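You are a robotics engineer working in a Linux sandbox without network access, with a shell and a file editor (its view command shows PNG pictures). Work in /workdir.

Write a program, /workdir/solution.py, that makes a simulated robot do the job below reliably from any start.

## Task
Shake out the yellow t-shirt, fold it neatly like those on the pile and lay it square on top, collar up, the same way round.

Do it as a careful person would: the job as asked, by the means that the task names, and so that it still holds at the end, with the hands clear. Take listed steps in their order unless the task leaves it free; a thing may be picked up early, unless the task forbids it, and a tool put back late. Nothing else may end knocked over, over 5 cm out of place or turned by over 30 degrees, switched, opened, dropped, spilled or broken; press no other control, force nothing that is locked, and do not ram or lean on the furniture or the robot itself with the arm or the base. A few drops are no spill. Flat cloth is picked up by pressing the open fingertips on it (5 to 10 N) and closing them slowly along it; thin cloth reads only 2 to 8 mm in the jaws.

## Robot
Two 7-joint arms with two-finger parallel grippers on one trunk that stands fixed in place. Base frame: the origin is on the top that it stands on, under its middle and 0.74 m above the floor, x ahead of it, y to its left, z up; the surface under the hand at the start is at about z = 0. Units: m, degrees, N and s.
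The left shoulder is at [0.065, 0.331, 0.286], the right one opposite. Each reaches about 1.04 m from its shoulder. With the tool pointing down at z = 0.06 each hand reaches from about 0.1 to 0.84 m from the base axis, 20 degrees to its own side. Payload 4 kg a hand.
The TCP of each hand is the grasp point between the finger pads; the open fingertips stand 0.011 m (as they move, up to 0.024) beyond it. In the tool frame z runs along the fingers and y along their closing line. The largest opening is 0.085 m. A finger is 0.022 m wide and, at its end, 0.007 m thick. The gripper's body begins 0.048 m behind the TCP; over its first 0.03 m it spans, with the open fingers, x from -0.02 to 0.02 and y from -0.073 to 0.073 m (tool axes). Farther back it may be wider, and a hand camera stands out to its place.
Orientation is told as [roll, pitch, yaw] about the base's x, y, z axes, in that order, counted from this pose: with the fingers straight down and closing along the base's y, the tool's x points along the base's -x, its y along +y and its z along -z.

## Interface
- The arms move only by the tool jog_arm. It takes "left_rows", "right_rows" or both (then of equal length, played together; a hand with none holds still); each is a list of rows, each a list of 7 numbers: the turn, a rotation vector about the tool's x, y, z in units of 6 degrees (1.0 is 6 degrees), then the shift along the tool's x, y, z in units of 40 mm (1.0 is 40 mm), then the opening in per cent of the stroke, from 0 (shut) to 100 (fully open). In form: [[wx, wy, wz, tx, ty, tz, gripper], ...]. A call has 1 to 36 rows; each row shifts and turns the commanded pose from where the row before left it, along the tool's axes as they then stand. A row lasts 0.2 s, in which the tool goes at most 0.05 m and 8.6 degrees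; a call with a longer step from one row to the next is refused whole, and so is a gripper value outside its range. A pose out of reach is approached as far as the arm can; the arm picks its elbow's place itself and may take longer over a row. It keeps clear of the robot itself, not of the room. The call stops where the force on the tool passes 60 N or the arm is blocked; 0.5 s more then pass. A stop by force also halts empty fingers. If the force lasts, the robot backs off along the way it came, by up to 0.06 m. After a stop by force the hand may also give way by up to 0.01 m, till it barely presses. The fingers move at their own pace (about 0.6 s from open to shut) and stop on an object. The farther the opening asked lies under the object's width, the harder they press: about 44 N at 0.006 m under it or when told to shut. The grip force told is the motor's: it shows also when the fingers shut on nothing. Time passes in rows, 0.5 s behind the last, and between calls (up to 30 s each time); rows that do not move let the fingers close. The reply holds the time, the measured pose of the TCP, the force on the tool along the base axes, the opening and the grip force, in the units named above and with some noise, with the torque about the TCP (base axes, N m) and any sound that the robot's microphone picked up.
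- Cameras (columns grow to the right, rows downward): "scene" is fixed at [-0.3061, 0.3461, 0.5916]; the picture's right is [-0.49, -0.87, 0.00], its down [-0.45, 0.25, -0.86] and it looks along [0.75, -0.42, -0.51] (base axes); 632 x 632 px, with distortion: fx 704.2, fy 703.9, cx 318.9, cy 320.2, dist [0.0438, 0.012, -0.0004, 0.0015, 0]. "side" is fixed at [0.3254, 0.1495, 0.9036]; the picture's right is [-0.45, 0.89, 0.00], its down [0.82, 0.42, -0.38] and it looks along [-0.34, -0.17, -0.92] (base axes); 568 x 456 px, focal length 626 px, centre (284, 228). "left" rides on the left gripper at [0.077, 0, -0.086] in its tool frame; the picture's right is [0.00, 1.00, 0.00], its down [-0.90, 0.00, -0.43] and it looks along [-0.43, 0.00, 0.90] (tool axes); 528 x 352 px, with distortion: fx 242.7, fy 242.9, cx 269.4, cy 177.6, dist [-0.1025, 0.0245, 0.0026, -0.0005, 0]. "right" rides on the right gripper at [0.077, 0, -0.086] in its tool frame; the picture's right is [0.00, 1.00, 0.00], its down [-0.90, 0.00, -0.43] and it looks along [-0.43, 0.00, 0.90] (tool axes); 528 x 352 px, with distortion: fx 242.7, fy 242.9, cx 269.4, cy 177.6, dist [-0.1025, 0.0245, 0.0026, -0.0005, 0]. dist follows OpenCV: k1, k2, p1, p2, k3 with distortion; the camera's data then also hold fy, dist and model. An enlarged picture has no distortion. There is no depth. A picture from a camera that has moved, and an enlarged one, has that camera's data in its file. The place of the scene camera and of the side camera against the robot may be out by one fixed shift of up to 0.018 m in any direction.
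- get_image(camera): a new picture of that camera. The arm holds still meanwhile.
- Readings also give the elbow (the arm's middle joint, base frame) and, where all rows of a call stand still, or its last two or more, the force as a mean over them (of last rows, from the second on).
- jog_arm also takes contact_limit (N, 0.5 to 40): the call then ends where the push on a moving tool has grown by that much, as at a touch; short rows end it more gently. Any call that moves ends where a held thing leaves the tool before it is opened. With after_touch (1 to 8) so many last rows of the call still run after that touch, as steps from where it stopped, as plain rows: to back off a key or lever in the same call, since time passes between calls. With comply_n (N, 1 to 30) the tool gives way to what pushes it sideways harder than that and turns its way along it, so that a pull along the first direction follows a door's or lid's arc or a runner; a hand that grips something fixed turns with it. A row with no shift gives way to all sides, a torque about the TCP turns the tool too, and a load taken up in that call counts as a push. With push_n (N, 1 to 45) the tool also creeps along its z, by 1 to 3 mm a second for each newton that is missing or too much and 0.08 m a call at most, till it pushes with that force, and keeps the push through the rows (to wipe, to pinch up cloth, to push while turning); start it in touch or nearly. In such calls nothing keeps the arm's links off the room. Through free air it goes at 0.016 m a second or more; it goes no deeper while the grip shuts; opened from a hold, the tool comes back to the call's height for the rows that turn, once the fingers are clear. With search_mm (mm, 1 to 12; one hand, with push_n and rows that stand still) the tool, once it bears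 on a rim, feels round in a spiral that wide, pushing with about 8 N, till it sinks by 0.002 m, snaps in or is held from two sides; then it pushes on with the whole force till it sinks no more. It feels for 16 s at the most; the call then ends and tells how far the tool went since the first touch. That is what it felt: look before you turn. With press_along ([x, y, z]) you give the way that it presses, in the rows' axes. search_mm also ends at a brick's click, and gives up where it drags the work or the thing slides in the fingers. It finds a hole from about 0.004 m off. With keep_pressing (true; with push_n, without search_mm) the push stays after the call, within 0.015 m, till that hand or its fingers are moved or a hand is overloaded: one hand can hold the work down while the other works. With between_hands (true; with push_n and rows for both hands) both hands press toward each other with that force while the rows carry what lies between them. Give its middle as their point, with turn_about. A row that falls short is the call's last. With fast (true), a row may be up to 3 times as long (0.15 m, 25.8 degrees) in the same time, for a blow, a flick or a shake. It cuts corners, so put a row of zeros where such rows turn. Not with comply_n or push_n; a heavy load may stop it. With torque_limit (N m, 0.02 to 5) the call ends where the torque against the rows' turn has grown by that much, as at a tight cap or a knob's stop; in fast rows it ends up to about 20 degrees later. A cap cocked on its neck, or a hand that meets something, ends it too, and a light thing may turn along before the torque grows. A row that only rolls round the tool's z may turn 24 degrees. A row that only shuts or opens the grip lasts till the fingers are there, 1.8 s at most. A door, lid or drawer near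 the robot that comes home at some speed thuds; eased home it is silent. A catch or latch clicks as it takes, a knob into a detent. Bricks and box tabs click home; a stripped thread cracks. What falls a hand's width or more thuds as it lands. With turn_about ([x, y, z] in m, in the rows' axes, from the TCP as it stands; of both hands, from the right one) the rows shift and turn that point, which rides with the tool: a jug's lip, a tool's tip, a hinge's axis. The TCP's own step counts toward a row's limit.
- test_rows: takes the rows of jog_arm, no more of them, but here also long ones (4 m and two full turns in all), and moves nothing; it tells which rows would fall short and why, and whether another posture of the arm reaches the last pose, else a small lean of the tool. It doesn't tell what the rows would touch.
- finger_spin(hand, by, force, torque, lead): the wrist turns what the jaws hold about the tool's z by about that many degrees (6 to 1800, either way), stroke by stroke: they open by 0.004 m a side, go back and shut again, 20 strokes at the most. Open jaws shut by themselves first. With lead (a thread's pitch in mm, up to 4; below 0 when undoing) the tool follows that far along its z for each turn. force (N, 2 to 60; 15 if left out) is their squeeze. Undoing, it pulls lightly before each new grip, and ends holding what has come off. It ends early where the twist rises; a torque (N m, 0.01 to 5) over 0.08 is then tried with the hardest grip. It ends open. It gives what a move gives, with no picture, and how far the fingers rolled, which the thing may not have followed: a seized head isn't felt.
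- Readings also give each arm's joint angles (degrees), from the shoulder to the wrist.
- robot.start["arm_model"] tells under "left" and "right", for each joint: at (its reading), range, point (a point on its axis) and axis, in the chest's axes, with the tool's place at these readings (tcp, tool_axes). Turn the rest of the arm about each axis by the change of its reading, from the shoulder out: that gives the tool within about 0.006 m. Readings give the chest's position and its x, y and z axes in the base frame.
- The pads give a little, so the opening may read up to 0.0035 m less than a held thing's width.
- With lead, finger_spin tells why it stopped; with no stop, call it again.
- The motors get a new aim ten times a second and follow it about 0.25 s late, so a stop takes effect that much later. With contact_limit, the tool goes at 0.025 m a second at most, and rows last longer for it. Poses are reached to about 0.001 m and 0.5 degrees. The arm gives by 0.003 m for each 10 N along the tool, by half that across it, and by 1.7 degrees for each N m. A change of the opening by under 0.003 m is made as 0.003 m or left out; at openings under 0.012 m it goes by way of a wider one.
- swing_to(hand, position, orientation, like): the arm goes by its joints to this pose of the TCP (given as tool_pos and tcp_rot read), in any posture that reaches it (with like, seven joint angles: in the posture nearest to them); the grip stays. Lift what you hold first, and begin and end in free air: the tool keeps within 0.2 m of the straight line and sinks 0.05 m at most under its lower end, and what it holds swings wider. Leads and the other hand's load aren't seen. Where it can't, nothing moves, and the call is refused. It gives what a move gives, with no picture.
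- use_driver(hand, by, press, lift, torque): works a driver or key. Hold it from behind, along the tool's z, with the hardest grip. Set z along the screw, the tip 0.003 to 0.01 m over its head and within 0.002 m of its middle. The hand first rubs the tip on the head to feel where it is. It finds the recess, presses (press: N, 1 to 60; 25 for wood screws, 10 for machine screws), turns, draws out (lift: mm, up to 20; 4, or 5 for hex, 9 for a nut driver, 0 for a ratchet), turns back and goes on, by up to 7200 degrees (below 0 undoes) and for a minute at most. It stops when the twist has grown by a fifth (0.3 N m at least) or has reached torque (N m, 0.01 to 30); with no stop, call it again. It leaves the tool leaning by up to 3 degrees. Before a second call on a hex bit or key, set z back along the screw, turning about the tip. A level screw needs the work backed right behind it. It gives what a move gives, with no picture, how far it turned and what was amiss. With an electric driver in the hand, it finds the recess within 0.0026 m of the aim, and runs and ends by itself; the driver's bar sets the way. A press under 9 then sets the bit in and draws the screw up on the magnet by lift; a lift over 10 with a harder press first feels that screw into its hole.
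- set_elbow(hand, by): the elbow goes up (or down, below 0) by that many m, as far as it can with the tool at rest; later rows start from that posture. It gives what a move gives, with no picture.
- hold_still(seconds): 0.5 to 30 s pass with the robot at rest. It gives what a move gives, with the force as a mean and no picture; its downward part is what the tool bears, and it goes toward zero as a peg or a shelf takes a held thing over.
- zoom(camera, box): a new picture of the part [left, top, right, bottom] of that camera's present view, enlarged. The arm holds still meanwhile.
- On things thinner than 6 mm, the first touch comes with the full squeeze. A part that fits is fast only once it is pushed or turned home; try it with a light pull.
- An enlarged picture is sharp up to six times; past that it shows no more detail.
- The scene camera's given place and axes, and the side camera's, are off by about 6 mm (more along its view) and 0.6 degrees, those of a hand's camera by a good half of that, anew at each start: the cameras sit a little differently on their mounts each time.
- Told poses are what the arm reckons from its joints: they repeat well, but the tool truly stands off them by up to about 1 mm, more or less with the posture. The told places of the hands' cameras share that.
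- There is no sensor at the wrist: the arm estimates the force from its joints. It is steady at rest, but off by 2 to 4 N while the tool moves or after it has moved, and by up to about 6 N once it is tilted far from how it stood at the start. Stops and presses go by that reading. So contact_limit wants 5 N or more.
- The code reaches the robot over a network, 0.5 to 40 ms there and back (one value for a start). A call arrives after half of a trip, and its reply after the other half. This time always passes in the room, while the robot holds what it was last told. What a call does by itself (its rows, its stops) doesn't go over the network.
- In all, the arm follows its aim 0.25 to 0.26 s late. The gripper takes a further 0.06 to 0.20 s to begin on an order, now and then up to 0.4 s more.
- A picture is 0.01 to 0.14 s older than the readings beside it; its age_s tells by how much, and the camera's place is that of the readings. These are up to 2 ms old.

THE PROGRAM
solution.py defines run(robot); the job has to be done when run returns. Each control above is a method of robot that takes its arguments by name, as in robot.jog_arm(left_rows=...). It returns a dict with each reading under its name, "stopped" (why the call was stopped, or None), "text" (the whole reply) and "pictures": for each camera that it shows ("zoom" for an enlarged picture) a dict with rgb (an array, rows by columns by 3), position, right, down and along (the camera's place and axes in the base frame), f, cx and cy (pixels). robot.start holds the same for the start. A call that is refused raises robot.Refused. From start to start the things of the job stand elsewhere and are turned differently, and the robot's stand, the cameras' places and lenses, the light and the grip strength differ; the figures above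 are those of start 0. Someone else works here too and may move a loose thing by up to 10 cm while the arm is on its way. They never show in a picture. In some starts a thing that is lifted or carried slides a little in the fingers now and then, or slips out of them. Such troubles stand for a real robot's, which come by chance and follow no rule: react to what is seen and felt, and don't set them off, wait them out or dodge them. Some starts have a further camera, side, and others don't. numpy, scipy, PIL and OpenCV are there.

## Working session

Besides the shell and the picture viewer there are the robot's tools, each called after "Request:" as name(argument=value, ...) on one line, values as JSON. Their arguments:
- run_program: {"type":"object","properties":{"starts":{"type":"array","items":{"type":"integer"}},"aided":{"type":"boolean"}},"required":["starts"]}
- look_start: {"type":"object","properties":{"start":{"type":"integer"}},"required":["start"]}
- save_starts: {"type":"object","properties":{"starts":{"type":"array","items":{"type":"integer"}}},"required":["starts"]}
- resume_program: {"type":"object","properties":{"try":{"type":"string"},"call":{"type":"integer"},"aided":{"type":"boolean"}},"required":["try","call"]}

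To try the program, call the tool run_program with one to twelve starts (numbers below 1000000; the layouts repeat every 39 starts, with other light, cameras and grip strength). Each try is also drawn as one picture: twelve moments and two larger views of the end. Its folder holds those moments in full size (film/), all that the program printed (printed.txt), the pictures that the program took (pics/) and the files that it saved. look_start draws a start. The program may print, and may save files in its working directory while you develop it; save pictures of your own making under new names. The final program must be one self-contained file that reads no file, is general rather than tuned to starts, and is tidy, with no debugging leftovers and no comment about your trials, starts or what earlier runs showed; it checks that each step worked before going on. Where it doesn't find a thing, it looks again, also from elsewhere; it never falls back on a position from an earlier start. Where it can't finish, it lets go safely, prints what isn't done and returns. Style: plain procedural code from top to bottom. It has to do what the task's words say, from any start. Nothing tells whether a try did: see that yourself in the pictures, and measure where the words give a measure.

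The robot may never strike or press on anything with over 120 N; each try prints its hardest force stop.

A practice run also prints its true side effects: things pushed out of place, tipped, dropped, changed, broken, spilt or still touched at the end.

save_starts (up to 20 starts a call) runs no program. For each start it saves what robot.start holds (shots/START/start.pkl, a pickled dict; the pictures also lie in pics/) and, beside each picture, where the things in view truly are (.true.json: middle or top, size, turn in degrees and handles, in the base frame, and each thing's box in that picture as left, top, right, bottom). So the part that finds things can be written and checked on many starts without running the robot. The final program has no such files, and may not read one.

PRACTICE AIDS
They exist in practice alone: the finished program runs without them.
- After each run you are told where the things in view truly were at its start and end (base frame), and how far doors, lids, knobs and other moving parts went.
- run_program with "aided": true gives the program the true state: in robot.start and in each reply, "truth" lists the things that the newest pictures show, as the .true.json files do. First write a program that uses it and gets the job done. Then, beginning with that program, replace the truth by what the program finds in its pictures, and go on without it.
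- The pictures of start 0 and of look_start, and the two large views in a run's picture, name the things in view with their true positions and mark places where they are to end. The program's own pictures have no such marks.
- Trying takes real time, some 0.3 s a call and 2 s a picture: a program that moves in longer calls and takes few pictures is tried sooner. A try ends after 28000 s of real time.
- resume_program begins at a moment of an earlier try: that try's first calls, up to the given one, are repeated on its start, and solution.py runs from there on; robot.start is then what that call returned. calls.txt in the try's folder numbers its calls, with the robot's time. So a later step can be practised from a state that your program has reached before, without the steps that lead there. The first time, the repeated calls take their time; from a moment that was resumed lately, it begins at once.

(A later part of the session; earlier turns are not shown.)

View /workdir/v/a.png

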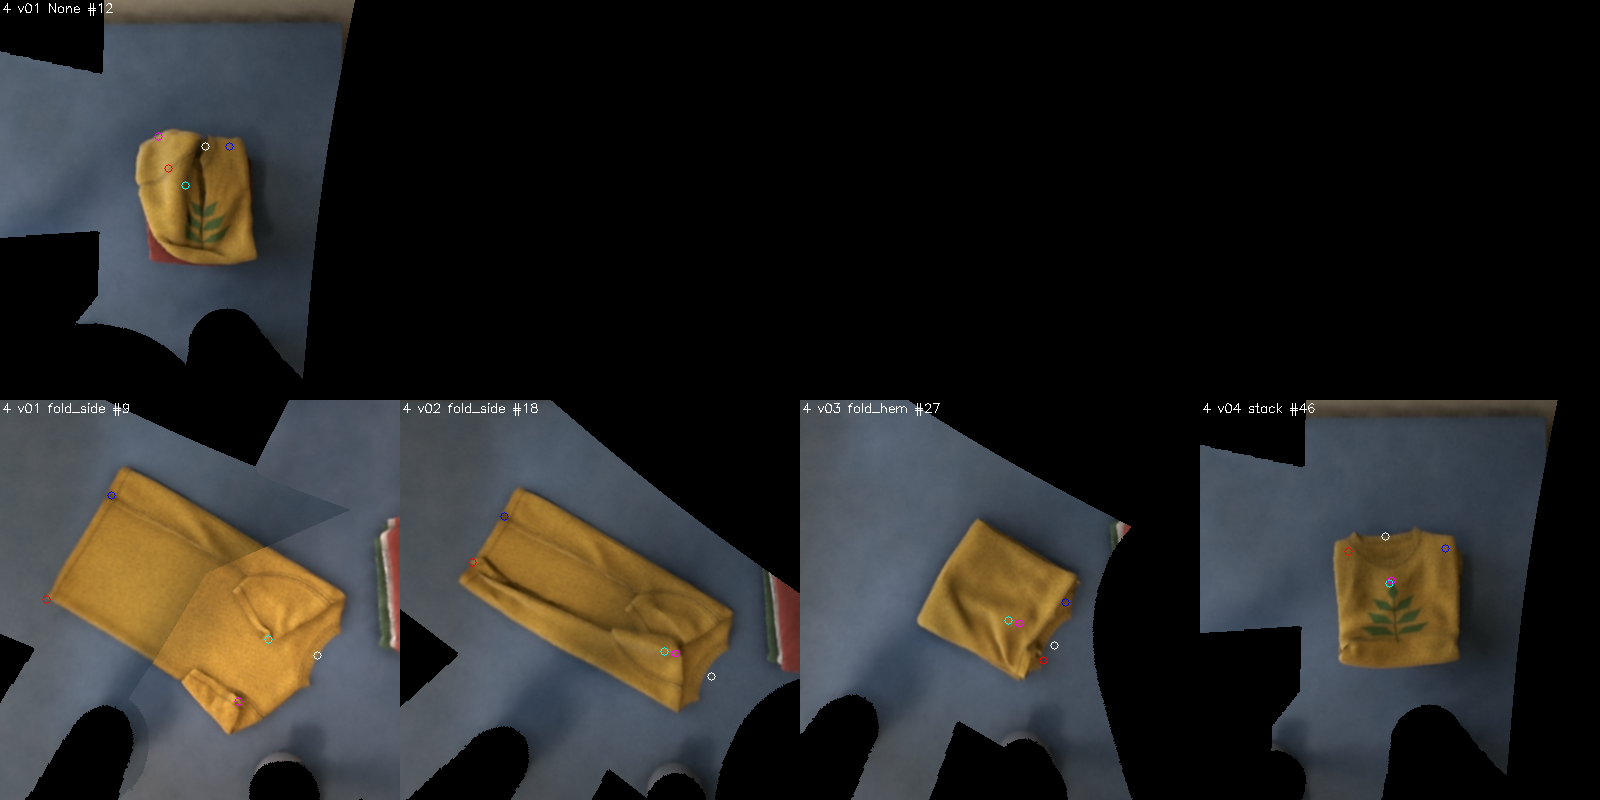

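```bash
cd /workdir; wc -l src/*.py; cat src/10_head.py src/20_arms.py
```

```text
  102 src/10_head.py
  386 src/20_arms.py
  150 src/30_see.py
  167 src/40_room.py
  164 src/50_shirt.py
  272 src/60_handle.py
  199 src/70_fold.py
 1440 total
"""Shake out the yellow t-shirt, fold it like those on the pile and lay it on top.

The shirt is hung up by its far ends and laid down again until its hem shows and its back is up. Held
by the hem it is shaken and laid flat. Then both sides and the lower half are folded onto its back,
and the parcel is turned over as it is carried onto the pile. Every step starts from a new look.

A pose is seven numbers: the place of the fingertips (x, y, z), the tilt wanted toward x and y, the
yaw (degrees) and the opening (per cent). A path is an array of poses. A cost tells how far a pose or
a place falls short of the room that it needs; nothing is begun that costs more than ROOM_LIMIT.
"""
from itertools import chain, permutations, product

import cv2
import numpy as np
from scipy.ndimage import map_coordinates
from scipy.spatial.transform import Rotation

HANDS = ("left", "right")
SIDE = {"left": 1, "right": -1}
OTHER = {"left": "right", "right": "left"}
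FOOT = {"left": np.array([0.06, 0.33]), "right": np.array([0.06, -0.33])}
SHOULDER_Z, UPPER_ARM, FOREARM, HAND_LENGTH = 0.286, 0.421, 0.314, 0.334
STROKE = 0.085
TIME_LIMIT = 2400  # seconds after which nothing new is begun
ROOM_LIMIT = 0.075
TOOL_DOWN = np.diag([-1.0, 1.0, -1.0])
POST = (([-0.03, 0, 0.0], [-0.03, 0, 0.08], 0.052), ([0.03, 0, 0.1], [-0.12, 0, 0.1], 0.04),
        ([-0.035, 0, 0.1], [-0.15, 0, 0.85], 0.04))  # the trunk's post: ends and radius of its parts

state = {}  # the robot, its last reply and what is known of the room


class Trouble(Exception):
    """A step did not work as it should."""


class NoRoom(Trouble):
    """A step was not begun, as the arms have no room for it."""


# ---------------------------------------------------------------- geometry

def unit(degrees):
    angle = np.radians(degrees)
    return np.stack([np.cos(angle), np.sin(angle)], -1)


def bearing(vector):
    return np.degrees(np.arctan2(vector[..., 1], vector[..., 0]))


def wrapped(degrees):
    return (degrees + 180) % 360 - 180


def length(vector):
    return np.sqrt(np.einsum("...i,...i", vector, vector))


def direction(vector):
    return vector / np.maximum(length(vector), 1e-9)[..., None]


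def leftward(vector):
    return np.stack([-vector[..., 1], vector[..., 0]], -1)


def over(value):
    return np.maximum(value, 0.0)


def joined(plane, height):
    return np.concatenate([plane, np.broadcast_to(height, plane.shape[:-1])[..., None]], -1)


def gap_to_line(point, start, end):
    """Distance from a point to the stretch between start and end."""
    line = np.subtract(end, start)
    share = np.clip(np.sum((point - start) * line, -1) / np.maximum(np.sum(line * line, -1), 1e-9), 0, 1)
    return length(start + share[..., None] * line - point)


def placed(frame, points):
    """Table places of points given as (ahead, left) in a frame (x, y, bearing), or in many frames."""
    ahead, points = unit(frame[..., 2])[..., None, :], np.asarray(points)
    return frame[..., None, :2] + points[..., :1] * ahead + points[..., 1:] * leftward(ahead)


def local(frame, places):
    ahead = unit(frame[2])
    return (places - frame[:2]) @ np.array([ahead, leftward(ahead)]).T


def lattice(*steps):
    return np.stack(np.meshgrid(*steps, indexing="ij"), -1).reshape(-1, len(steps))


def resampled(path, at):
    """A path's poses at these, also fractional, places in it."""
    return np.stack([np.interp(at, np.arange(len(path)), column) for column in path.T], -1)


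# ---------------------------------------------------------------- what the arms can do

def bends(out, up):
    """Shoulder and elbow angles that put the wrist this far out from the shoulder and above it."""
    span = np.clip(np.hypot(out, up), 0.15, UPPER_ARM + FOREARM - 0.001)
    shoulder = np.arctan2(out, up) - np.arccos((UPPER_ARM ** 2 + span ** 2 - FOREARM ** 2) / (2 * UPPER_ARM * span))
    elbow = np.arccos((span ** 2 - UPPER_ARM ** 2 - FOREARM ** 2) / (2 * UPPER_ARM * FOREARM))
    return np.degrees(shoulder), np.degrees(elbow)


def limits(span, bend):
    """Cost of this span from shoulder to wrist and this bend of the wrist."""
    return over(span - 0.724) + over(0.252 - span) + 0.004 * over(bend - 108)


def posture(reach, height, lean):
    """Shoulder, elbow and wrist angles of an arm in one upright plane, and the cost of its joint limits."""
    out = reach - HAND_LENGTH * np.sin(np.radians(lean))
    up = height + HAND_LENGTH * np.cos(np.radians(lean)) - SHOULDER_Z
    shoulder, elbow = bends(out, up)
    wrist = 180 - lean - shoulder - elbow
    return shoulder, elbow, wrist, limits(np.hypot(out, up), wrist)


def lean_range():
    """The least and the most outward lean of the tool for each centimetre of reach and height."""
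    leans = np.arange(-60.0, 90.0)
    cost = posture(np.arange(130)[:, None, None] / 100, np.arange(90)[:, None] / 100, leans)[3]
    return leans[np.argmin(cost + 1e-7 * leans, -1)], leans[np.argmin(cost - 1e-7 * leans, -1)]


LEAN_RANGE = lean_range()
HAND_BALLS = np.array([[0.25, 0, 0, 0.048], [0.19, 0.05, 0, 0.045], [0.11, 0.06, 0, 0.035], [0.18, 0, 0.02, 0.048],
                       [0.18, 0, -0.02, 0.048], [0.1, 0, 0.03, 0.04], [0.1, 0, -0.03, 0.04],
                       [0.02, 0, 0, 0.025]])  # behind the fingertips, toward the camera, along the jaws; radius
BALL_RADII = np.r_[0.05, 0.05, 0.05, 0.055, 0.047, 0.047, 0.05, HAND_BALLS[:, 3]]
WANDER = np.r_[0.01, 0.015, 0.025, 0.035, 0.025, 0.015, 0.01, np.zeros(8)]  # more room, as the arm picks its elbow's place


def lean_of(hand, path):
    """The tool's lean toward x and y: as near to the tilt wanted as the arm's joints allow."""
    out = path[..., :2] - FOOT[hand]
    cells = np.reshape([length(out), path[..., 2]], (2, -1)) * 100
    least, most = (map_coordinates(table, cells, order=1, mode="nearest").reshape(path.shape[:-1]) for table in LEAN_RANGE)
    wanted = np.sum(path[..., 3:5] * direction(out), -1)
    return path[..., 3:5] + (np.clip(wanted, least, most) - wanted)[..., None] * direction(out)


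def twist_of(hand, path):
    """How far the yaw lies from the middle of the last joint's range."""
    return path[..., 5] - bearing(path[..., :2] - FOOT[hand]) - 180 * SIDE[hand]


def along_jaws(path, lean):
    """The part of a lean that would lift one finger off the table, for the poses that touch it."""
    jaws = unit(path[..., 5] + 90)
    return np.sum(lean * jaws, -1, keepdims=True) * jaws * (path[..., 2:3] < 0.01)


def settled(hand, path):
    """The path with the lean that the arm needs taken into its tilt, as far as that lifts no finger off the table."""
    path = np.array(path)
    for _ in range(4):
        forced = lean_of(hand, path) - path[..., 3:5]
        path[..., 3:5] += forced - along_jaws(path, forced)
    return path


def tool_axes(hand, path):
    tip = Rotation.from_rotvec(joined(-leftward(lean_of(hand, path)), 0.0), degrees=True)
    return (tip * Rotation.from_rotvec(path[:, 5:6] * [0, 0, 1], degrees=True)).as_matrix() @ TOOL_DOWN


def fingertips(opening):
    """How far the fingertips stand beyond the TCP."""
    return np.interp(opening, [0, 20, 40, 60, 80, 100], [0.024, 0.025, 0.024, 0.021, 0.017, 0.011])


def poses(places, height, jaws, opening=0.0, slope=0.0):
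    """Poses over these places with the jaws closing along this bearing and the fingers tilted toward it by slope."""
    tilt = np.asarray(slope)[..., None] * unit(jaws)
    return np.stack(np.broadcast_arrays(places[..., 0], places[..., 1], height, tilt[..., 0], tilt[..., 1], jaws - 90.0, opening), -1)


def polar_poses(hand, azimuth, reach, height, twist, opening=0.0):
    places = FOOT[hand] + np.asarray(reach)[..., None] * unit(azimuth)
    return poses(places, height, azimuth + 180 * SIDE[hand] + twist + 90, opening)


def arm_balls(hand, path):
    """Middles of balls that fill the arm, from the shoulder to the fingertips, cameras included."""
    tip, lean = path[..., :3], np.radians(lean_of(hand, path))
    back = joined(-direction(lean) * np.sin(length(lean))[..., None], np.cos(length(lean)))
    shoulder, wrist = joined(FOOT[hand], SHOULDER_Z), tip + HAND_LENGTH * back
    out = wrist[..., :2] - FOOT[hand]
    angle = np.radians(bends(length(out), wrist[..., 2] - SHOULDER_Z)[0])
    upper = UPPER_ARM * joined(direction(out) * np.sin(angle)[..., None], np.cos(angle))
    fore, camera, jaws = wrist - shoulder - upper, joined(-unit(path[..., 5]), 0.0), joined(unit(path[..., 5] + 90), 0.0)
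    return np.stack([shoulder + upper * share for share in (0, 0.33, 0.67, 1)]
                    + [wrist - fore * share for share in (0.67, 0.33, 0)]
                    + [tip + back * ball[0] + camera * ball[1] + jaws * ball[2] for ball in HAND_BALLS], -2)


def tight(gap):
    """Cost of passing something with this little room."""
    return 5 * over(0.025 - gap) + 0.1 * over(0.09 - gap)


def strain(hand, path):
    """Cost of each pose of one arm: joint limits, walls, the table's edges, the pile, the post and the arms' feet."""
    balls, twist = arm_balls(hand, path), np.abs(twist_of(hand, path))
    shoulder, elbow, wrist, tip = (balls[..., n, :] for n in (0, 3, 6, -1))
    bend = np.degrees(np.arccos(np.clip(np.sum(direction(wrist - elbow) * direction(tip - wrist), -1), -1, 1)))
    cost = 8 * limits(length(wrist - shoulder), bend) + 0.004 * over(twist - 150) + 1e-5 * twist
    cost += 0.004 * over(np.abs(bearing(wrist - shoulder)) - 168)
    cost += 0.0005 * length(lean_of(hand, path)) * (path[..., 2] < 0.01)
    room = np.concatenate([read_map("wall", balls[..., 2:7, :2]), read_map("edge", balls[..., 7:, :2])], -1)
    cost += tight((room - (BALL_RADII + WANDER)[2:]).min(-1))
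    if "pile" in state:
        pile = state["pile"]
        cost += 5 * over(0.055 - beyond_box(pile["frame"], pile["size"], path[..., :2])) * (path[..., 2] < pile["height"])
    feet = tuple((joined(FOOT[arm], 0.0), joined(FOOT[arm], 0.33), 0.05 if arm == hand else 0.07) for arm in HANDS)
    gaps = [gap_to_line(balls[..., 4:, :], start, end) - radius - BALL_RADII[4:] for start, end, radius in POST + feet]
    return cost + tight(np.min(gaps, (0, -1)))


def nearness(left, right):
    """Cost of the balls of one arm coming near those of the other."""
    radii = np.float32(BALL_RADII + WANDER)
    gaps = np.sqrt(sum((left[..., None, axis] - right[..., None, :, axis]) ** 2 for axis in range(3)))
    return tight((gaps - (radii[:, None] + radii)).min((-1, -2)))


def clash(left, right):
    return nearness(arm_balls("left", left), arm_balls("right", right))


def off_tilt(hand, path, first):
    """Cost of leaning off the tilt that was first wanted, above all where that lifts one finger off the table."""
    off = lean_of(hand, path) - first[..., 3:5]
    askew = length(along_jaws(path, off))
    return 3e-4 * length(off) + 0.003 * askew + 0.02 * over(askew - 7)


def nudged(path, nudges):
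    """The path tilted by each of the nudges, across and along the jaws."""
    tried = np.array([path] * len(nudges))
    for pose, (across, along) in zip(tried, nudges):
        pose[..., 3:5] += across * unit(path[..., 5]) + along * unit(path[..., 5] + 90)
    return tried


def turnings(paths):
    """For many paths of one or both hands, each way of turning the jaws, and what its poses cost if well tilted."""
    choices = {hand: [] for hand in paths}
    for (hand, path), more in product(paths.items(), (0, 1)):
        halves = np.floor(twist_of(hand, path).mean(-1) / 180)[:, None, None] + more
        way = settled(hand, path) - halves * [0, 0, 0, 0, 0, 180, 0]
        tried = nudged(way, [(0, 0), (-12, 0), (12, 0), (0, -7), (0, 7)])
        choices[hand].append((way, np.float32(arm_balls(hand, tried)), strain(hand, tried) + off_tilt(hand, tried, way)))
    for choice in product(*choices.values()):
        ways, balls, costs = zip(*choice)
        cost = costs[0] if len(paths) == 1 else costs[0] + np.min([more + nearness(balls[0], other) for other, more in zip(balls[1], costs[1])], 0)
        yield dict(zip(paths, ways)), cost.min(0)


def pose_costs(paths):
    cost = sum(strain(hand, path) for hand, path in paths.items())
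    return cost + clash(paths["left"], paths["right"]) if len(paths) == 2 else cost


def eased(paths):
    """The paths with the tools tilted, pose by pose, wherever that gives the arms more room."""
    first, paths = paths, dict(paths)
    for hand in list(paths) * 12:
        tried = nudged(paths[hand], lattice([0, -3, 3], [0, -3, 3]))
        tilts = np.pad(paths[hand][:, 3:5], ((1, 1), (0, 0)), "edge")
        cost = pose_costs({**paths, hand: tried}) + off_tilt(hand, tried, first[hand])
        cost += 1e-5 * (length(tried[..., 3:5] - tilts[2:]) ** 2 + length(tried[..., 3:5] - tilts[:-2]) ** 2)
        paths[hand] = tried[cost.argmin(0), np.arange(tried.shape[1])]
    return paths


def share_out(paths):
    """Ways to give one or two paths to the hands."""
    if len(paths) == 1:
        return [{hand: paths[0]} for hand in HANDS]
    return [dict(zip(HANDS, order)) for order in (paths, paths[::-1])]


def job_cost(paths):
    """For many pairs of paths, what the hardest pose costs at the least."""
    return np.min([cost.max(-1) for way in share_out(paths) for _, cost in turnings(way)], 0)


def burden(cost):
    """One figure for the costs along the last axis, in which the worst counts most."""
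    return cost.sum(-1) + 4 * cost.max(-1) + 20 * over(cost.max(-1) - 0.04)


def easiest(ways, extra=0.0):
    """The number and the paths of the best among ways, each of which has many paths for its hands."""
    plans, checked = [], []
    for paths, cost in chain(*map(turnings, ways)):
        totals, extras = np.broadcast_arrays(burden(cost) + extra, extra)
        plans += [(totals[number], extras[number], number, {hand: path[number] for hand, path in paths.items()})
                  for number in totals.argsort()[:2]]
    for _, more, number, first in sorted(plans, key=lambda plan: plan[0])[:6]:
        paths = eased(first)
        cost = pose_costs({hand: resampled(path, np.arange(2 * len(path) - 1) / 2) for hand, path in paths.items()})
        cost[::2] += np.max([off_tilt(hand, paths[hand], first[hand]) for hand in paths], 0)
        if cost.max() < ROOM_LIMIT:
            checked.append((more + burden(cost), number, paths))
    if not checked:
        raise NoRoom("the arms have no room for the next step")
    return min(checked, key=lambda plan: plan[0])[1:]


# ---------------------------------------------------------------- moving

def command(name, **arguments):
    """Give the robot an order and keep its reply; only a touch that was asked for may stop it."""
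    try:
        state["reply"] = getattr(state["robot"], name)(**arguments)
    except state["robot"].Refused as refusal:
        raise Trouble(f"the robot refused: {refusal}")
    if state["reply"]["stopped"] and "contact_limit" not in arguments:
        raise Trouble(f"the arm was stopped: {state['reply']['stopped']}")


def tool_now(hand):
    reply = state["reply"]
    axes = Rotation.from_euler("xyz", reply[hand + "_tcp_rot"], degrees=True).as_matrix() @ TOOL_DOWN
    return np.array(reply[hand + "_tool_pos"]), axes


def where(hand):
    """The pose that a hand has now."""
    place, axes = tool_now(hand)
    pose = np.r_[place + fingertips(state["opening"][hand]) * axes[:, 2], 0, 0, 0, state["opening"][hand]]
    lean = direction(axes[:2, 2]) * np.degrees(np.arccos(np.clip(-axes[2, 2], -1, 1)))
    upright = Rotation.from_rotvec(joined(leftward(lean), 0.0), degrees=True).as_matrix() @ axes
    pose[3:6] = *lean, bearing(-upright[:2, 0])
    pose[5] -= 360 * np.round((twist_of(hand, pose) + SIDE[hand] * state["reply"][hand + "_joint angles"][6]) / 360)
    return pose


def changed(pose, shift=(0.0, 0.0), height=None, opening=None):
    pose = np.array(pose)
    pose[..., :2] += shift
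    pose[..., 2] = pose[..., 2] if height is None else height
    pose[..., 6] = pose[..., 6] if opening is None else opening
    return pose


def in_rows(paths, pace, turn):
    """Poses along the hands' paths that lie one row apart."""
    fine = {hand: resampled(path, np.linspace(0, len(path) - 1, 121)) for hand, path in paths.items()}
    effort = np.full(120, 1e-9)
    for hand, path in fine.items():
        axes = Rotation.from_matrix(tool_axes(hand, path))
        turned = np.degrees((axes[:-1].inv() * axes[1:]).magnitude())
        effort = np.max([effort, length(np.diff(path[:, :3], axis=0)) / pace, turned / turn], 0)
    spent = np.r_[0, effort.cumsum()]
    at = np.interp(np.linspace(0, spent[-1], int(np.ceil(spent[-1])) + 1)[1:], spent, np.arange(121))
    return {hand: resampled(path, at) for hand, path in fine.items()}


def move(*steps, pace=0.045, **options):
    """Take the hands through the steps, each of which holds a pose or a path for each moving hand."""
    paths = {hand: where(hand)[None] for hand in steps[0]}
    for step in steps:
        legs = {hand: np.vstack([paths[hand][-1], step[hand]]) for hand in paths}
        for hand, leg in in_rows(legs, pace, 24 if options.get("fast") else 8).items():
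            paths[hand] = np.vstack([paths[hand], leg])
    rows = {}
    for hand, path in paths.items():
        axes = tool_axes(hand, path)
        places = path[:, :3] - fingertips(path[:, 6:]) * axes[:, :, 2]
        before = Rotation.from_matrix(axes[:-1]).inv()
        turns = (before * Rotation.from_matrix(axes[1:])).as_rotvec(degrees=True) / 6
        rows[hand] = np.c_[turns, before.apply(np.diff(places, axis=0)) / 0.04, np.clip(path[1:, 6], 0, 100)]
    count = len(path) - 1
    for part in np.array_split(np.arange(count), 1 if options else (count + 17) // 18):
        state["opening"].update({hand: rows[hand][part[-1], 6] for hand in rows})
        command("jog_arm", **{hand + "_rows": rows[hand][part].tolist() for hand in rows}, **options)
        for hand, path in {} if options else paths.items():
            keep_on_course(hand, path[part[-1] + 1])


def keep_on_course(hand, goal):
    """Check that a hand has got to its goal; in free air, set right an arm that has twisted or fallen short."""
    angles = np.abs(wrapped(np.array(state["reply"][hand + "_joint angles"])))
    if goal[2] > ground(goal[:2]) + 0.09 and (max(angles[2], angles[4] / 3) > 15 or length(where(hand)[:3] - goal[:3]) > 0.01):
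        try:
            swing(hand, goal)
        except Trouble:
            if state["reply"]["stopped"]:
                raise
    if length(where(hand)[:3] - goal[:3]) > 0.03:
        raise Trouble(f"the {hand} hand did not get to its place")


def swing(hand, pose):
    """Go to a pose by the joints, so that the arm ends in its plain, upright posture."""
    axes, out = tool_axes(hand, pose[None])[0], pose[:2] - FOOT[hand]
    shoulder, elbow, wrist, _ = posture(length(out), pose[2], lean_of(hand, pose) @ direction(out))
    angles = [-SIDE[hand] * bearing(out), shoulder, 0, elbow, 0, wrist, -SIDE[hand] * twist_of(hand, pose)]
    command("swing_to", hand=hand, position=(pose[:3] - fingertips(state["opening"][hand]) * axes[:, 2]).tolist(),
            orientation=Rotation.from_matrix(axes @ TOOL_DOWN).as_euler("xyz", degrees=True).tolist(),
            like=[float(angle) for angle in angles])


def arcs(hand, start, goal, clear):
    """Ways round the arm's foot from pose to pose, more or less drawn in and above the height clear."""
    ends, share = np.array([start, goal]), np.linspace(0, 1, 21)
    out = ends[:, :2] - FOOT[hand]
    azimuth, reach, twist = (np.interp(share, [0, 1], part) for part in (bearing(out), length(out), twist_of(hand, ends)))
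    ways, middle = [], np.minimum(4 * np.minimum(share, 1 - share), 1)
    for pull, rise in ((0, 0), (0.08, 0), (0.2, 0), (0.5, 0.45)):
        way = resampled(ends, share)
        drawn = np.maximum(reach - pull * middle, np.minimum(reach, 0.16 if rise else 0.22))
        way[:, [0, 1, 5]] = polar_poses(hand, azimuth, drawn, 0.0, twist)[:, [0, 1, 5]]
        way[:, 2] = np.maximum(way[:, 2], np.maximum(clear, rise * middle))
        ways.append((way, 0.02 * pull))
    return ways


def route(starts, goals, clear):
    """The cost and the paths of the best way for both hands, going together or one after the other."""
    steps = np.arange(41)
    timings = ((steps / 2, steps / 2, 0.0), (steps, steps - 20, 0.003), (steps - 20, steps, 0.003))
    lefts, rights, costs = [], [], []
    for (left, left_cost), (right, right_cost), (left_at, right_at, delay) in product(
            *(arcs(hand, starts[hand], goals[hand], clear) for hand in HANDS), timings):
        lefts.append(resampled(left, left_at))
        rights.append(resampled(right, right_at))
        costs.append(left_cost + right_cost + delay)
    lefts, rights = np.array(lefts), np.array(rights)
    along = strain("left", lefts) + strain("right", rights) + clash(lefts, rights)
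    costs = costs + along.max(-1) - along[:, [0, -1]].max(-1)
    best = costs.argmin()
    return costs[best], {"left": np.vstack([lefts[best], goals["left"]]), "right": np.vstack([rights[best], goals["right"]])}


def rests(hand, twist, opening):
    """Poses all round an arm's foot at which it may wait."""
    azimuth, reach, height = lattice(np.arange(-165, 166, 15), [0.2, 0.3, 0.42], [0.25, 0.33, 0.42]).T
    return polar_poses(hand, azimuth, reach, height, np.clip(twist, -140, 140), opening)


def drawn_in(hand, pose, clear):
    """A pose near the arm's foot, with the twist and the opening of the one given."""
    waits = rests(hand, twist_of(hand, pose), pose[6])
    return waits[np.argmin(strain(hand, waits) + 0.3 * length(waits[:, :2] - FOOT[hand] - [0.1, 0]) + over(clear - waits[:, 2]))]


def travel(goals, clear):
    """Take both hands to their goals through free air, if need be by way of a place where both are drawn in."""
    starts = {hand: where(hand) for hand in HANDS}
    cost, paths = route(starts, goals, clear)
    plans = [(cost, [paths])]
    for ends in (starts, goals) if cost > 0.04 else ():
        drawn = {hand: drawn_in(hand, changed(ends[hand], opening=goals[hand][6]), clear) for hand in HANDS}
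        costs, legs = zip(route(starts, drawn, clear), route(drawn, goals, clear))
        plans.append((sum(costs) + over(pose_costs(drawn) - max(pose_costs(starts), pose_costs(goals))), legs))
    for paths in min(plans, key=lambda plan: plan[0])[1]:
        move({hand: path[0] for hand, path in paths.items()}, paths)


def out_of_the_way(hand, path):
    """Where a hand best waits while the other one follows a path."""
    now = where(hand)
    waits = np.vstack([rests(hand, twist_of(hand, now), now[6]), changed(now, height=max(now[2], 0.25))])
    pair = {hand: waits[:, None], OTHER[hand]: path[None]}
    near = over(0.3 - length(waits[:, None, :2] - path[:, :2]).min(-1))
    cost = strain(hand, waits) + clash(pair["left"], pair["right"]).max(-1) + 0.2 * near
    return waits[np.argmin(cost + 0.02 * length(waits[:, :3] - now[:3]))]


def go_to(paths, clear=0.13):
    """Take the hands to where their paths begin; a hand without one makes room."""
    goals = {hand: paths[hand][0] if hand in paths else out_of_the_way(hand, paths[OTHER[hand]]) for hand in HANDS}
    travel(goals, clear)
```

```bash
cd /workdir; cat src/60_handle.py
```

```text
# ---------------------------------------------------------------- taking and leaving cloth

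BITE, SWEEP, DRAG = 0.03, 0.035, 0.08  # grip inside an edge; stroke on letting go; how far laid cloth is drawn taut
EDGE_SLOPE = 4.0  # at an edge the fingers point into the cloth, so that the outer one scrapes along the table
ONE_LAYER, TWO_LAYERS = 0.0008, 0.0019  # the least that the jaws read on them


def holds(hand, least=ONE_LAYER):
    return state["opening"][hand] == 0 and state["reply"][hand + "_grip_width"] > least


def check_hold(hands):
    if not all(holds(hand) for hand in hands):
        raise Trouble("the cloth is not in the fingers")


def pinch(paths, opening, least=ONE_LAYER, outward=(0.0, 0.0), view=None):
    """Pinch the cloth where the paths begin. With outward, the inner finger stays and the outer one sweeps in."""
    def stage(above, gap):
        half, stages = gap / 200 * STROKE, {}
        for hand, path in paths.items():
            pose = changed(path[0], np.multiply(outward, half), opening=gap)
            dip = np.abs(unit(pose[5] + np.array([90, 0])) @ np.radians(lean_of(hand, pose))) @ [0.7 * half, 0.008]
            stages[hand] = changed(pose, height=pose[2] + above + dip)
        return stages

    go_to({hand: np.vstack([stage(0.12, opening)[hand], path]) for hand, path in paths.items()})
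    if view is not None and has_moved(view, next(iter(paths))):
        raise Trouble("the shirt has been moved")
    closing = [stage(-0.001 + 0.0002 * (n % 2), gap) for n, gap in enumerate(np.linspace(opening, 0, 6)[1:])]
    move(stage(0.008, opening), stage(-0.001, opening), stage(-0.0012, opening), *closing, stage(-0.0005, 0))
    if not all(holds(hand, least) for hand in paths):
        state["misses"] += 1
        move(*[stage(0.002, gap) for gap in np.linspace(0, opening, 4)[1:]], stage(0.003, opening), stage(0.12, opening))
        raise Trouble("the fingers did not get hold of the cloth")
    state["misses"] = 0


def release(hands, onward, opening=50.0):
    """Open while going on a little, so that the inner finger strokes the held edge flat, and rise."""
    now = {hand: where(hand) for hand in hands}
    move(*[{hand: changed(now[hand], share * np.array(onward), opening=gap) for hand in hands}
           for share, gap in ((0.05, opening / 2), (0.25, opening), (0.5, opening), (0.75, opening), (1, opening))],
         {hand: changed(now[hand], onward, now[hand][2] + 0.1, opening) for hand in hands})


def shake(hands, stroke):
    now = {hand: where(hand) for hand in hands}
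    move(*[{hand: now[hand] + np.r_[np.multiply(stroke, way), 0, 0, 0, 0] for hand in hands} for way in (1, -1, 1, -1, 0, 0, 0)],
         pace=0.14, fast=True)
    check_hold(hands)


def open_up(hand):
    now = where(hand)
    move(*[{hand: changed(now, height=now[2] + 0.002 * n, opening=60)} for n in range(1, 5)],
         {hand: changed(now, height=max(now[2] + 0.01, 0.18), opening=60)})


def let_go():
    """Put down whatever is still held, in a line or else where it hangs, and take the hands up."""
    for attempt in range(4):
        aloft = [hand for hand in HANDS if holds(hand) and where(hand)[2] > 0.16][:1]
        try:
            for hand in HANDS:
                if hand not in aloft or attempt == 3:
                    open_up(hand)
            if aloft and attempt < 2:
                lay_in_line(aloft[0])
            elif aloft and attempt == 2:
                move({aloft[0]: changed(where(aloft[0]), height=0.15)})
                open_up(aloft[0])
            return
        except Trouble as trouble:
            print("while letting go:", trouble)


# ---------------------------------------------------------------- spreading the shirt out

TIP_TURNS = np.array([0, -30, 30, -60, 60, 90])  # how the jaws may stand off square to a tip


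def free_frames(footprint, most, least=200):
    """Frames in which a footprint has the most room on the table, and what each costs."""
    spots = ROOM[::2, ::2].reshape(-1, 2)
    spots = spots[(clutter(spots[:, None]) == 0) & (length(spots - [0.2, 0]) < 0.6)]
    frames = joined(spots[:, None].repeat(36, 1), np.arange(-180.0, 180.0, 10.0)).reshape(-1, 3)
    cost = clutter(placed(frames, footprint))
    good = np.flatnonzero(cost <= np.sort(cost)[:least][-1] + 0.02)
    good = state["dice"].permutation(good)[:most]
    return frames[good], cost[good]


def grip_cost(frames, points, turn=0.0):
    """Cost of pinching the cloth at one or two points of each frame, with the jaws turned this far from its bearing."""
    return job_cost([poses(placed(frames, [point]), 0.0, frames[:, 2:] + turn) for point in points])


def lay_in_line(hand):
    """Hang the shirt from one hand, shake it and lay it down in a line, so that its lowest tip lies clear."""
    frames, cost = free_frames(lattice(np.arange(-0.04, 0.56, 0.07), [-0.08, 0, 0.08]), 900)
    ahead, heights = np.array([[0.55, 0.62], [0.64, 0.6], [0.58, 0.5], [0.45, 0.375], [0.32, 0.25], [0.16, 0.135], [0, 0.025], [-SWEEP, 0.025]]).T
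    paths = poses(placed(frames, np.c_[ahead, 0 * ahead]), heights, frames[:, 2:])
    number, paths = easiest([{hand: paths}], 2 * cost + 5 * grip_cost(frames, [[0, 0], [0.55, 0]], 90))
    frame, path = frames[number], paths[hand]
    move({hand: changed(where(hand), height=max(where(hand)[2], 0.25))})
    go_to({hand: path}, 0.35)
    shake([hand], (0, 0, 0.05))
    state["holds"].append("tip")
    state["laid"], state["expected"] = frame, placed(frame, lattice(np.arange(-0.05, 0.56, 0.04), np.linspace(-0.1, 0.1, 5)))
    move({hand: path[1:-1]})
    release([hand], -SWEEP * unit(frame[2]))


def take_tip(view):
    """Pinch the end of the shirt that hung lowest when it was last held; tell with which hand."""
    outline = view["outline"]
    away = local(state["laid"], outline)[:, 0] if state["holds"] else length(outline - outline.mean(0))
    numbers = np.arange(away.argmax() % 12, len(away), 12)
    grips = [tip_grip(view, tip) for tip in outline[numbers]]
    paths = np.array([poses(place, ground(place) + np.array([0, 0.15]), jaws + TIP_TURNS[:, None]) for place, jaws in grips])
    paths = easiest(share_out([paths.reshape(-1, 2, 7)]), (0.001 * np.abs(TIP_TURNS) - 8 * away[numbers, None]).ravel())[1]
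    pinch(paths, 50)
    return next(iter(paths))


def across_of(vector):
    """Bearing from the right hand to the left one, counted so that the arms don't cross between two of them."""
    return (bearing(vector) + 90) % 360 - 90


def laying(frames, left, right, side, gap, hang, slope=0.0):
    """Paths that lift two grips, pass the place for shaking and lay the shirt down in each of the frames.

    The left hand ends on this side of the frames, the hands this far apart; the shirt hangs down this far.
    """
    middle, before, apart = (left[0] + right[0]) / 2, across_of(left[0] - right[0]), length(left[0] - right[0])
    ahead = np.array([hang / 2, hang + DRAG, hang + DRAG - 0.04, hang - 0.08, hang / 2, hang / 4, 0, -SWEEP])
    heights = np.array([0, 0.14, 0.34, hang + 0.1, hang + 0.04, hang - 0.04, hang - 0.08, hang / 2, hang / 4, 0.012, 0.012])
    lay, share = placed(frames, np.c_[ahead + BITE, 0 * ahead]), np.r_[0, 0, 0.5, np.ones(8)]
    middles = np.concatenate([middle + share[:3, None] * (lay[:, :1] - middle), lay], 1)
    turn = share * (across_of(unit(frames[:, 2:] + 90 * side)) - before)
    halves = unit(before + turn) * np.r_[apart, [min(apart, gap) - 0.025] * 2, [gap] * 8][:, None] / 2
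    return {hand: poses(middles + SIDE[hand] * halves, heights + np.r_[[ground(place)] * 2, np.zeros(9)], jaws + turn, 0.0, slope * (1 - share))
            for hand, (place, jaws) in zip(HANDS, (left, right))}


def spaced(paths, gap):
    """The paths of both hands, this far apart."""
    across = (paths["left"] - paths["right"])[:, :2]
    return {hand: changed(path, SIDE[hand] * (gap * direction(across) - across) / 2) for hand, path in paths.items()}


def stretch(most):
    """Draw the hands apart until the cloth is taut, or this far at most; tell how far apart they may then be."""
    across = (where("left") - where("right"))[:2]
    move({hand: changed(where(hand), SIDE[hand] * (most * direction(across) - across) / 2) for hand in HANDS}, contact_limit=5)
    check_hold(HANDS)
    return length((where("left") - where("right"))[:2]) - 0.012


def shake_and_lay(paths, frame, hang):
    """Lift what the hands hold, stretch it, shake it out and lay it down in the frame."""
    slack, planned = length(paths["left"][2:4, :2] - paths["right"][2:4, :2])
    state["laid"], state["expected"] = frame, placed(frame, lattice(np.arange(-0.02, hang + 0.07, 0.04), np.linspace(-0.27, 0.27, 13)))
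    move({hand: path[1:4] for hand, path in spaced(paths, slack).items()})
    paths = eased(spaced({hand: path[3:] for hand, path in paths.items()}, stretch(planned + 0.03)))
    move({hand: path[0] for hand, path in paths.items()})
    shake(HANDS, np.r_[0.04 * unit(frame[2]), 0.02])
    move({hand: path[1:-1] for hand, path in paths.items()})
    check_hold(HANDS)
    release(HANDS, -SWEEP * unit(frame[2]))


def turned_grips(grips):
    """The left and the right hand's grips on two tips, with the jaws turned as far as it takes to reach both."""
    turns = lattice(TIP_TURNS, TIP_TURNS)
    paths = {hand: poses(place, ground(place), jaws + turns[:, [n]]) for n, (hand, (place, jaws)) in enumerate(zip(HANDS, grips))}
    cost = np.min([cost[:, 0] for _, cost in turnings(paths)], 0) + 0.0002 * np.abs(turns).sum(-1)
    return [(place, jaws + turn) for (place, jaws), turn in zip(grips, turns[cost.argmin()])]


def lay_by_tips(view, tips, faces=(1, -1), hang=0.38):
    """Shake the shirt out by two points of its outline, the left one first, and lay it where it can be taken again.

    Of the faces allowed, 1 keeps the same side up and -1 turns the shirt over.
    """
    grips = [tip_grip(view, tip) for tip in tips]
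    gap = min(length(grips[0][0] - grips[1][0]) + 0.06, 0.55 if state["holds"][-1] == "tip" else 0.49)
    footprint = np.vstack([lattice([0, 0.1], np.linspace(-gap / 2, gap / 2, 7)), lattice([0.2, 0.3, hang], [-0.15, 0, 0.15])])
    frames, cost = free_frames(footprint, 600)
    if state["holds"][-1] == "tip":
        cost += sum(5 * grip_cost(frames, [[0, side * gap / 2], [0.3, -side * 0.1]], 90) for side in (1, -1))
    else:
        cost += 10 * grip_cost(frames, [[0.36, 0.16], [0.36, -0.16]])
    frames, cost = frames[np.argsort(cost)[:250]], np.sort(cost)[:250]
    holds = {order: turned_grips(grips[::order]) for order in (1, -1)}
    number, paths = easiest([laying(frames, *holds[order], order * face, gap, hang) for order in holds for face in faces], cost)
    pinch(paths, 50)
    state["holds"].append("tips")
    shake_and_lay(paths, frames[number], hang)


def lay_by_hem(view, corners, hem):
    """Shake the shirt out by the corners of its hem and lay it, the same side up, where it can be folded."""
    deeper = 0.006 * (state["misses"] % 3)
    grips = [(placed(np.r_[corner, hem[2]], [[BITE + deeper, -side * (0.02 + deeper)]])[0], hem[2])
             for corner, side in zip(corners, (1, -1))]
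    frames, cost = state["flat places"]
    number, paths = easiest([laying(frames, *grips[::order], order, 0.3, LENGTH - BITE, EDGE_SLOPE) for order in (1, -1)], cost)
    pinch(paths, 50, TWO_LAYERS, -unit(hem[2]), view)
    state["holds"].append("hem")
    shake_and_lay(paths, frames[number], LENGTH - BITE)


def ready_to_fold(view):
    """The shirt's frame if it was laid by its hem and lies flat on its front, else None."""
    if state["holds"][-1:] != ["hem"] or chest_print(view) is not None:
        return None
    frame, misfit = fit_shape(view, state["laid"], FLAT)
    flat = misfit < min(0.01 + 0.002 * state["holds"].count("hem"), 0.02)
    return frame if flat and sleeve_reach(view, frame).min() > HALF_WIDTH + 0.012 else None


def choices(view):
    """The ways to take the shirt and lay it anew, each a function with its arguments, the most promising first."""
    done, faces = state["holds"], (1,) if chest_print(view) is None else (-1,)
    if len(done) < 2 or "tip" not in done[-9:]:
        return
    if done[-1] == "tip":
        if length(np.subtract(*far_ends(view))) > 0.46 or done[-3:] == ["tip"] * 3:
            yield lay_by_tips, (far_ends(view),)
        return
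    hem = find_hem(view)
    if hem is None:
        for tips in fresh_holds(view)[:2] if done[-4:] != ["tips"] * 4 else ():
            yield from ((lay_by_tips, (tips, faces)), (lay_by_tips, (tips,)))
        return
    if done[-1] != "hem" and (faces == (1,) or view["area"] < 0.115):
        yield lay_by_hem, hem
    if view["area"] > 0.115:
        yield lay_by_tips, (sleeve_ends(view, hem[1]), faces)
    yield lay_by_tips, (hem[0], faces, LENGTH - BITE)
    yield lay_by_tips, (hem[0], (1, -1), LENGTH - BITE)


def lay_anew(view, skip):
    """Take the shirt by the best hold, but for the first few, that the arms have room for; shake it and lay it down."""
    for lay, arguments in list(choices(view))[skip:]:
        try:
            return lay(view, *arguments)
        except NoRoom:
            continue
    lay_in_line(take_tip(view))


def spread_out():
    """Hang and lay the shirt until it has been shaken and lies flat on its front; give its view and frame."""
    failures = 0
    while state["reply"]["t"] < TIME_LIMIT and failures < 10:
        try:
            view = look_at_shirt(state["expected"])
            frame = ready_to_fold(view)
            if frame is not None:
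                return view, frame
            lay_anew(view, failures // 2)
            failures = 0
        except Trouble as trouble:
            print("trying again:", trouble)
            failures += 1
            let_go()
    raise Trouble("the shirt could not be spread out")
```

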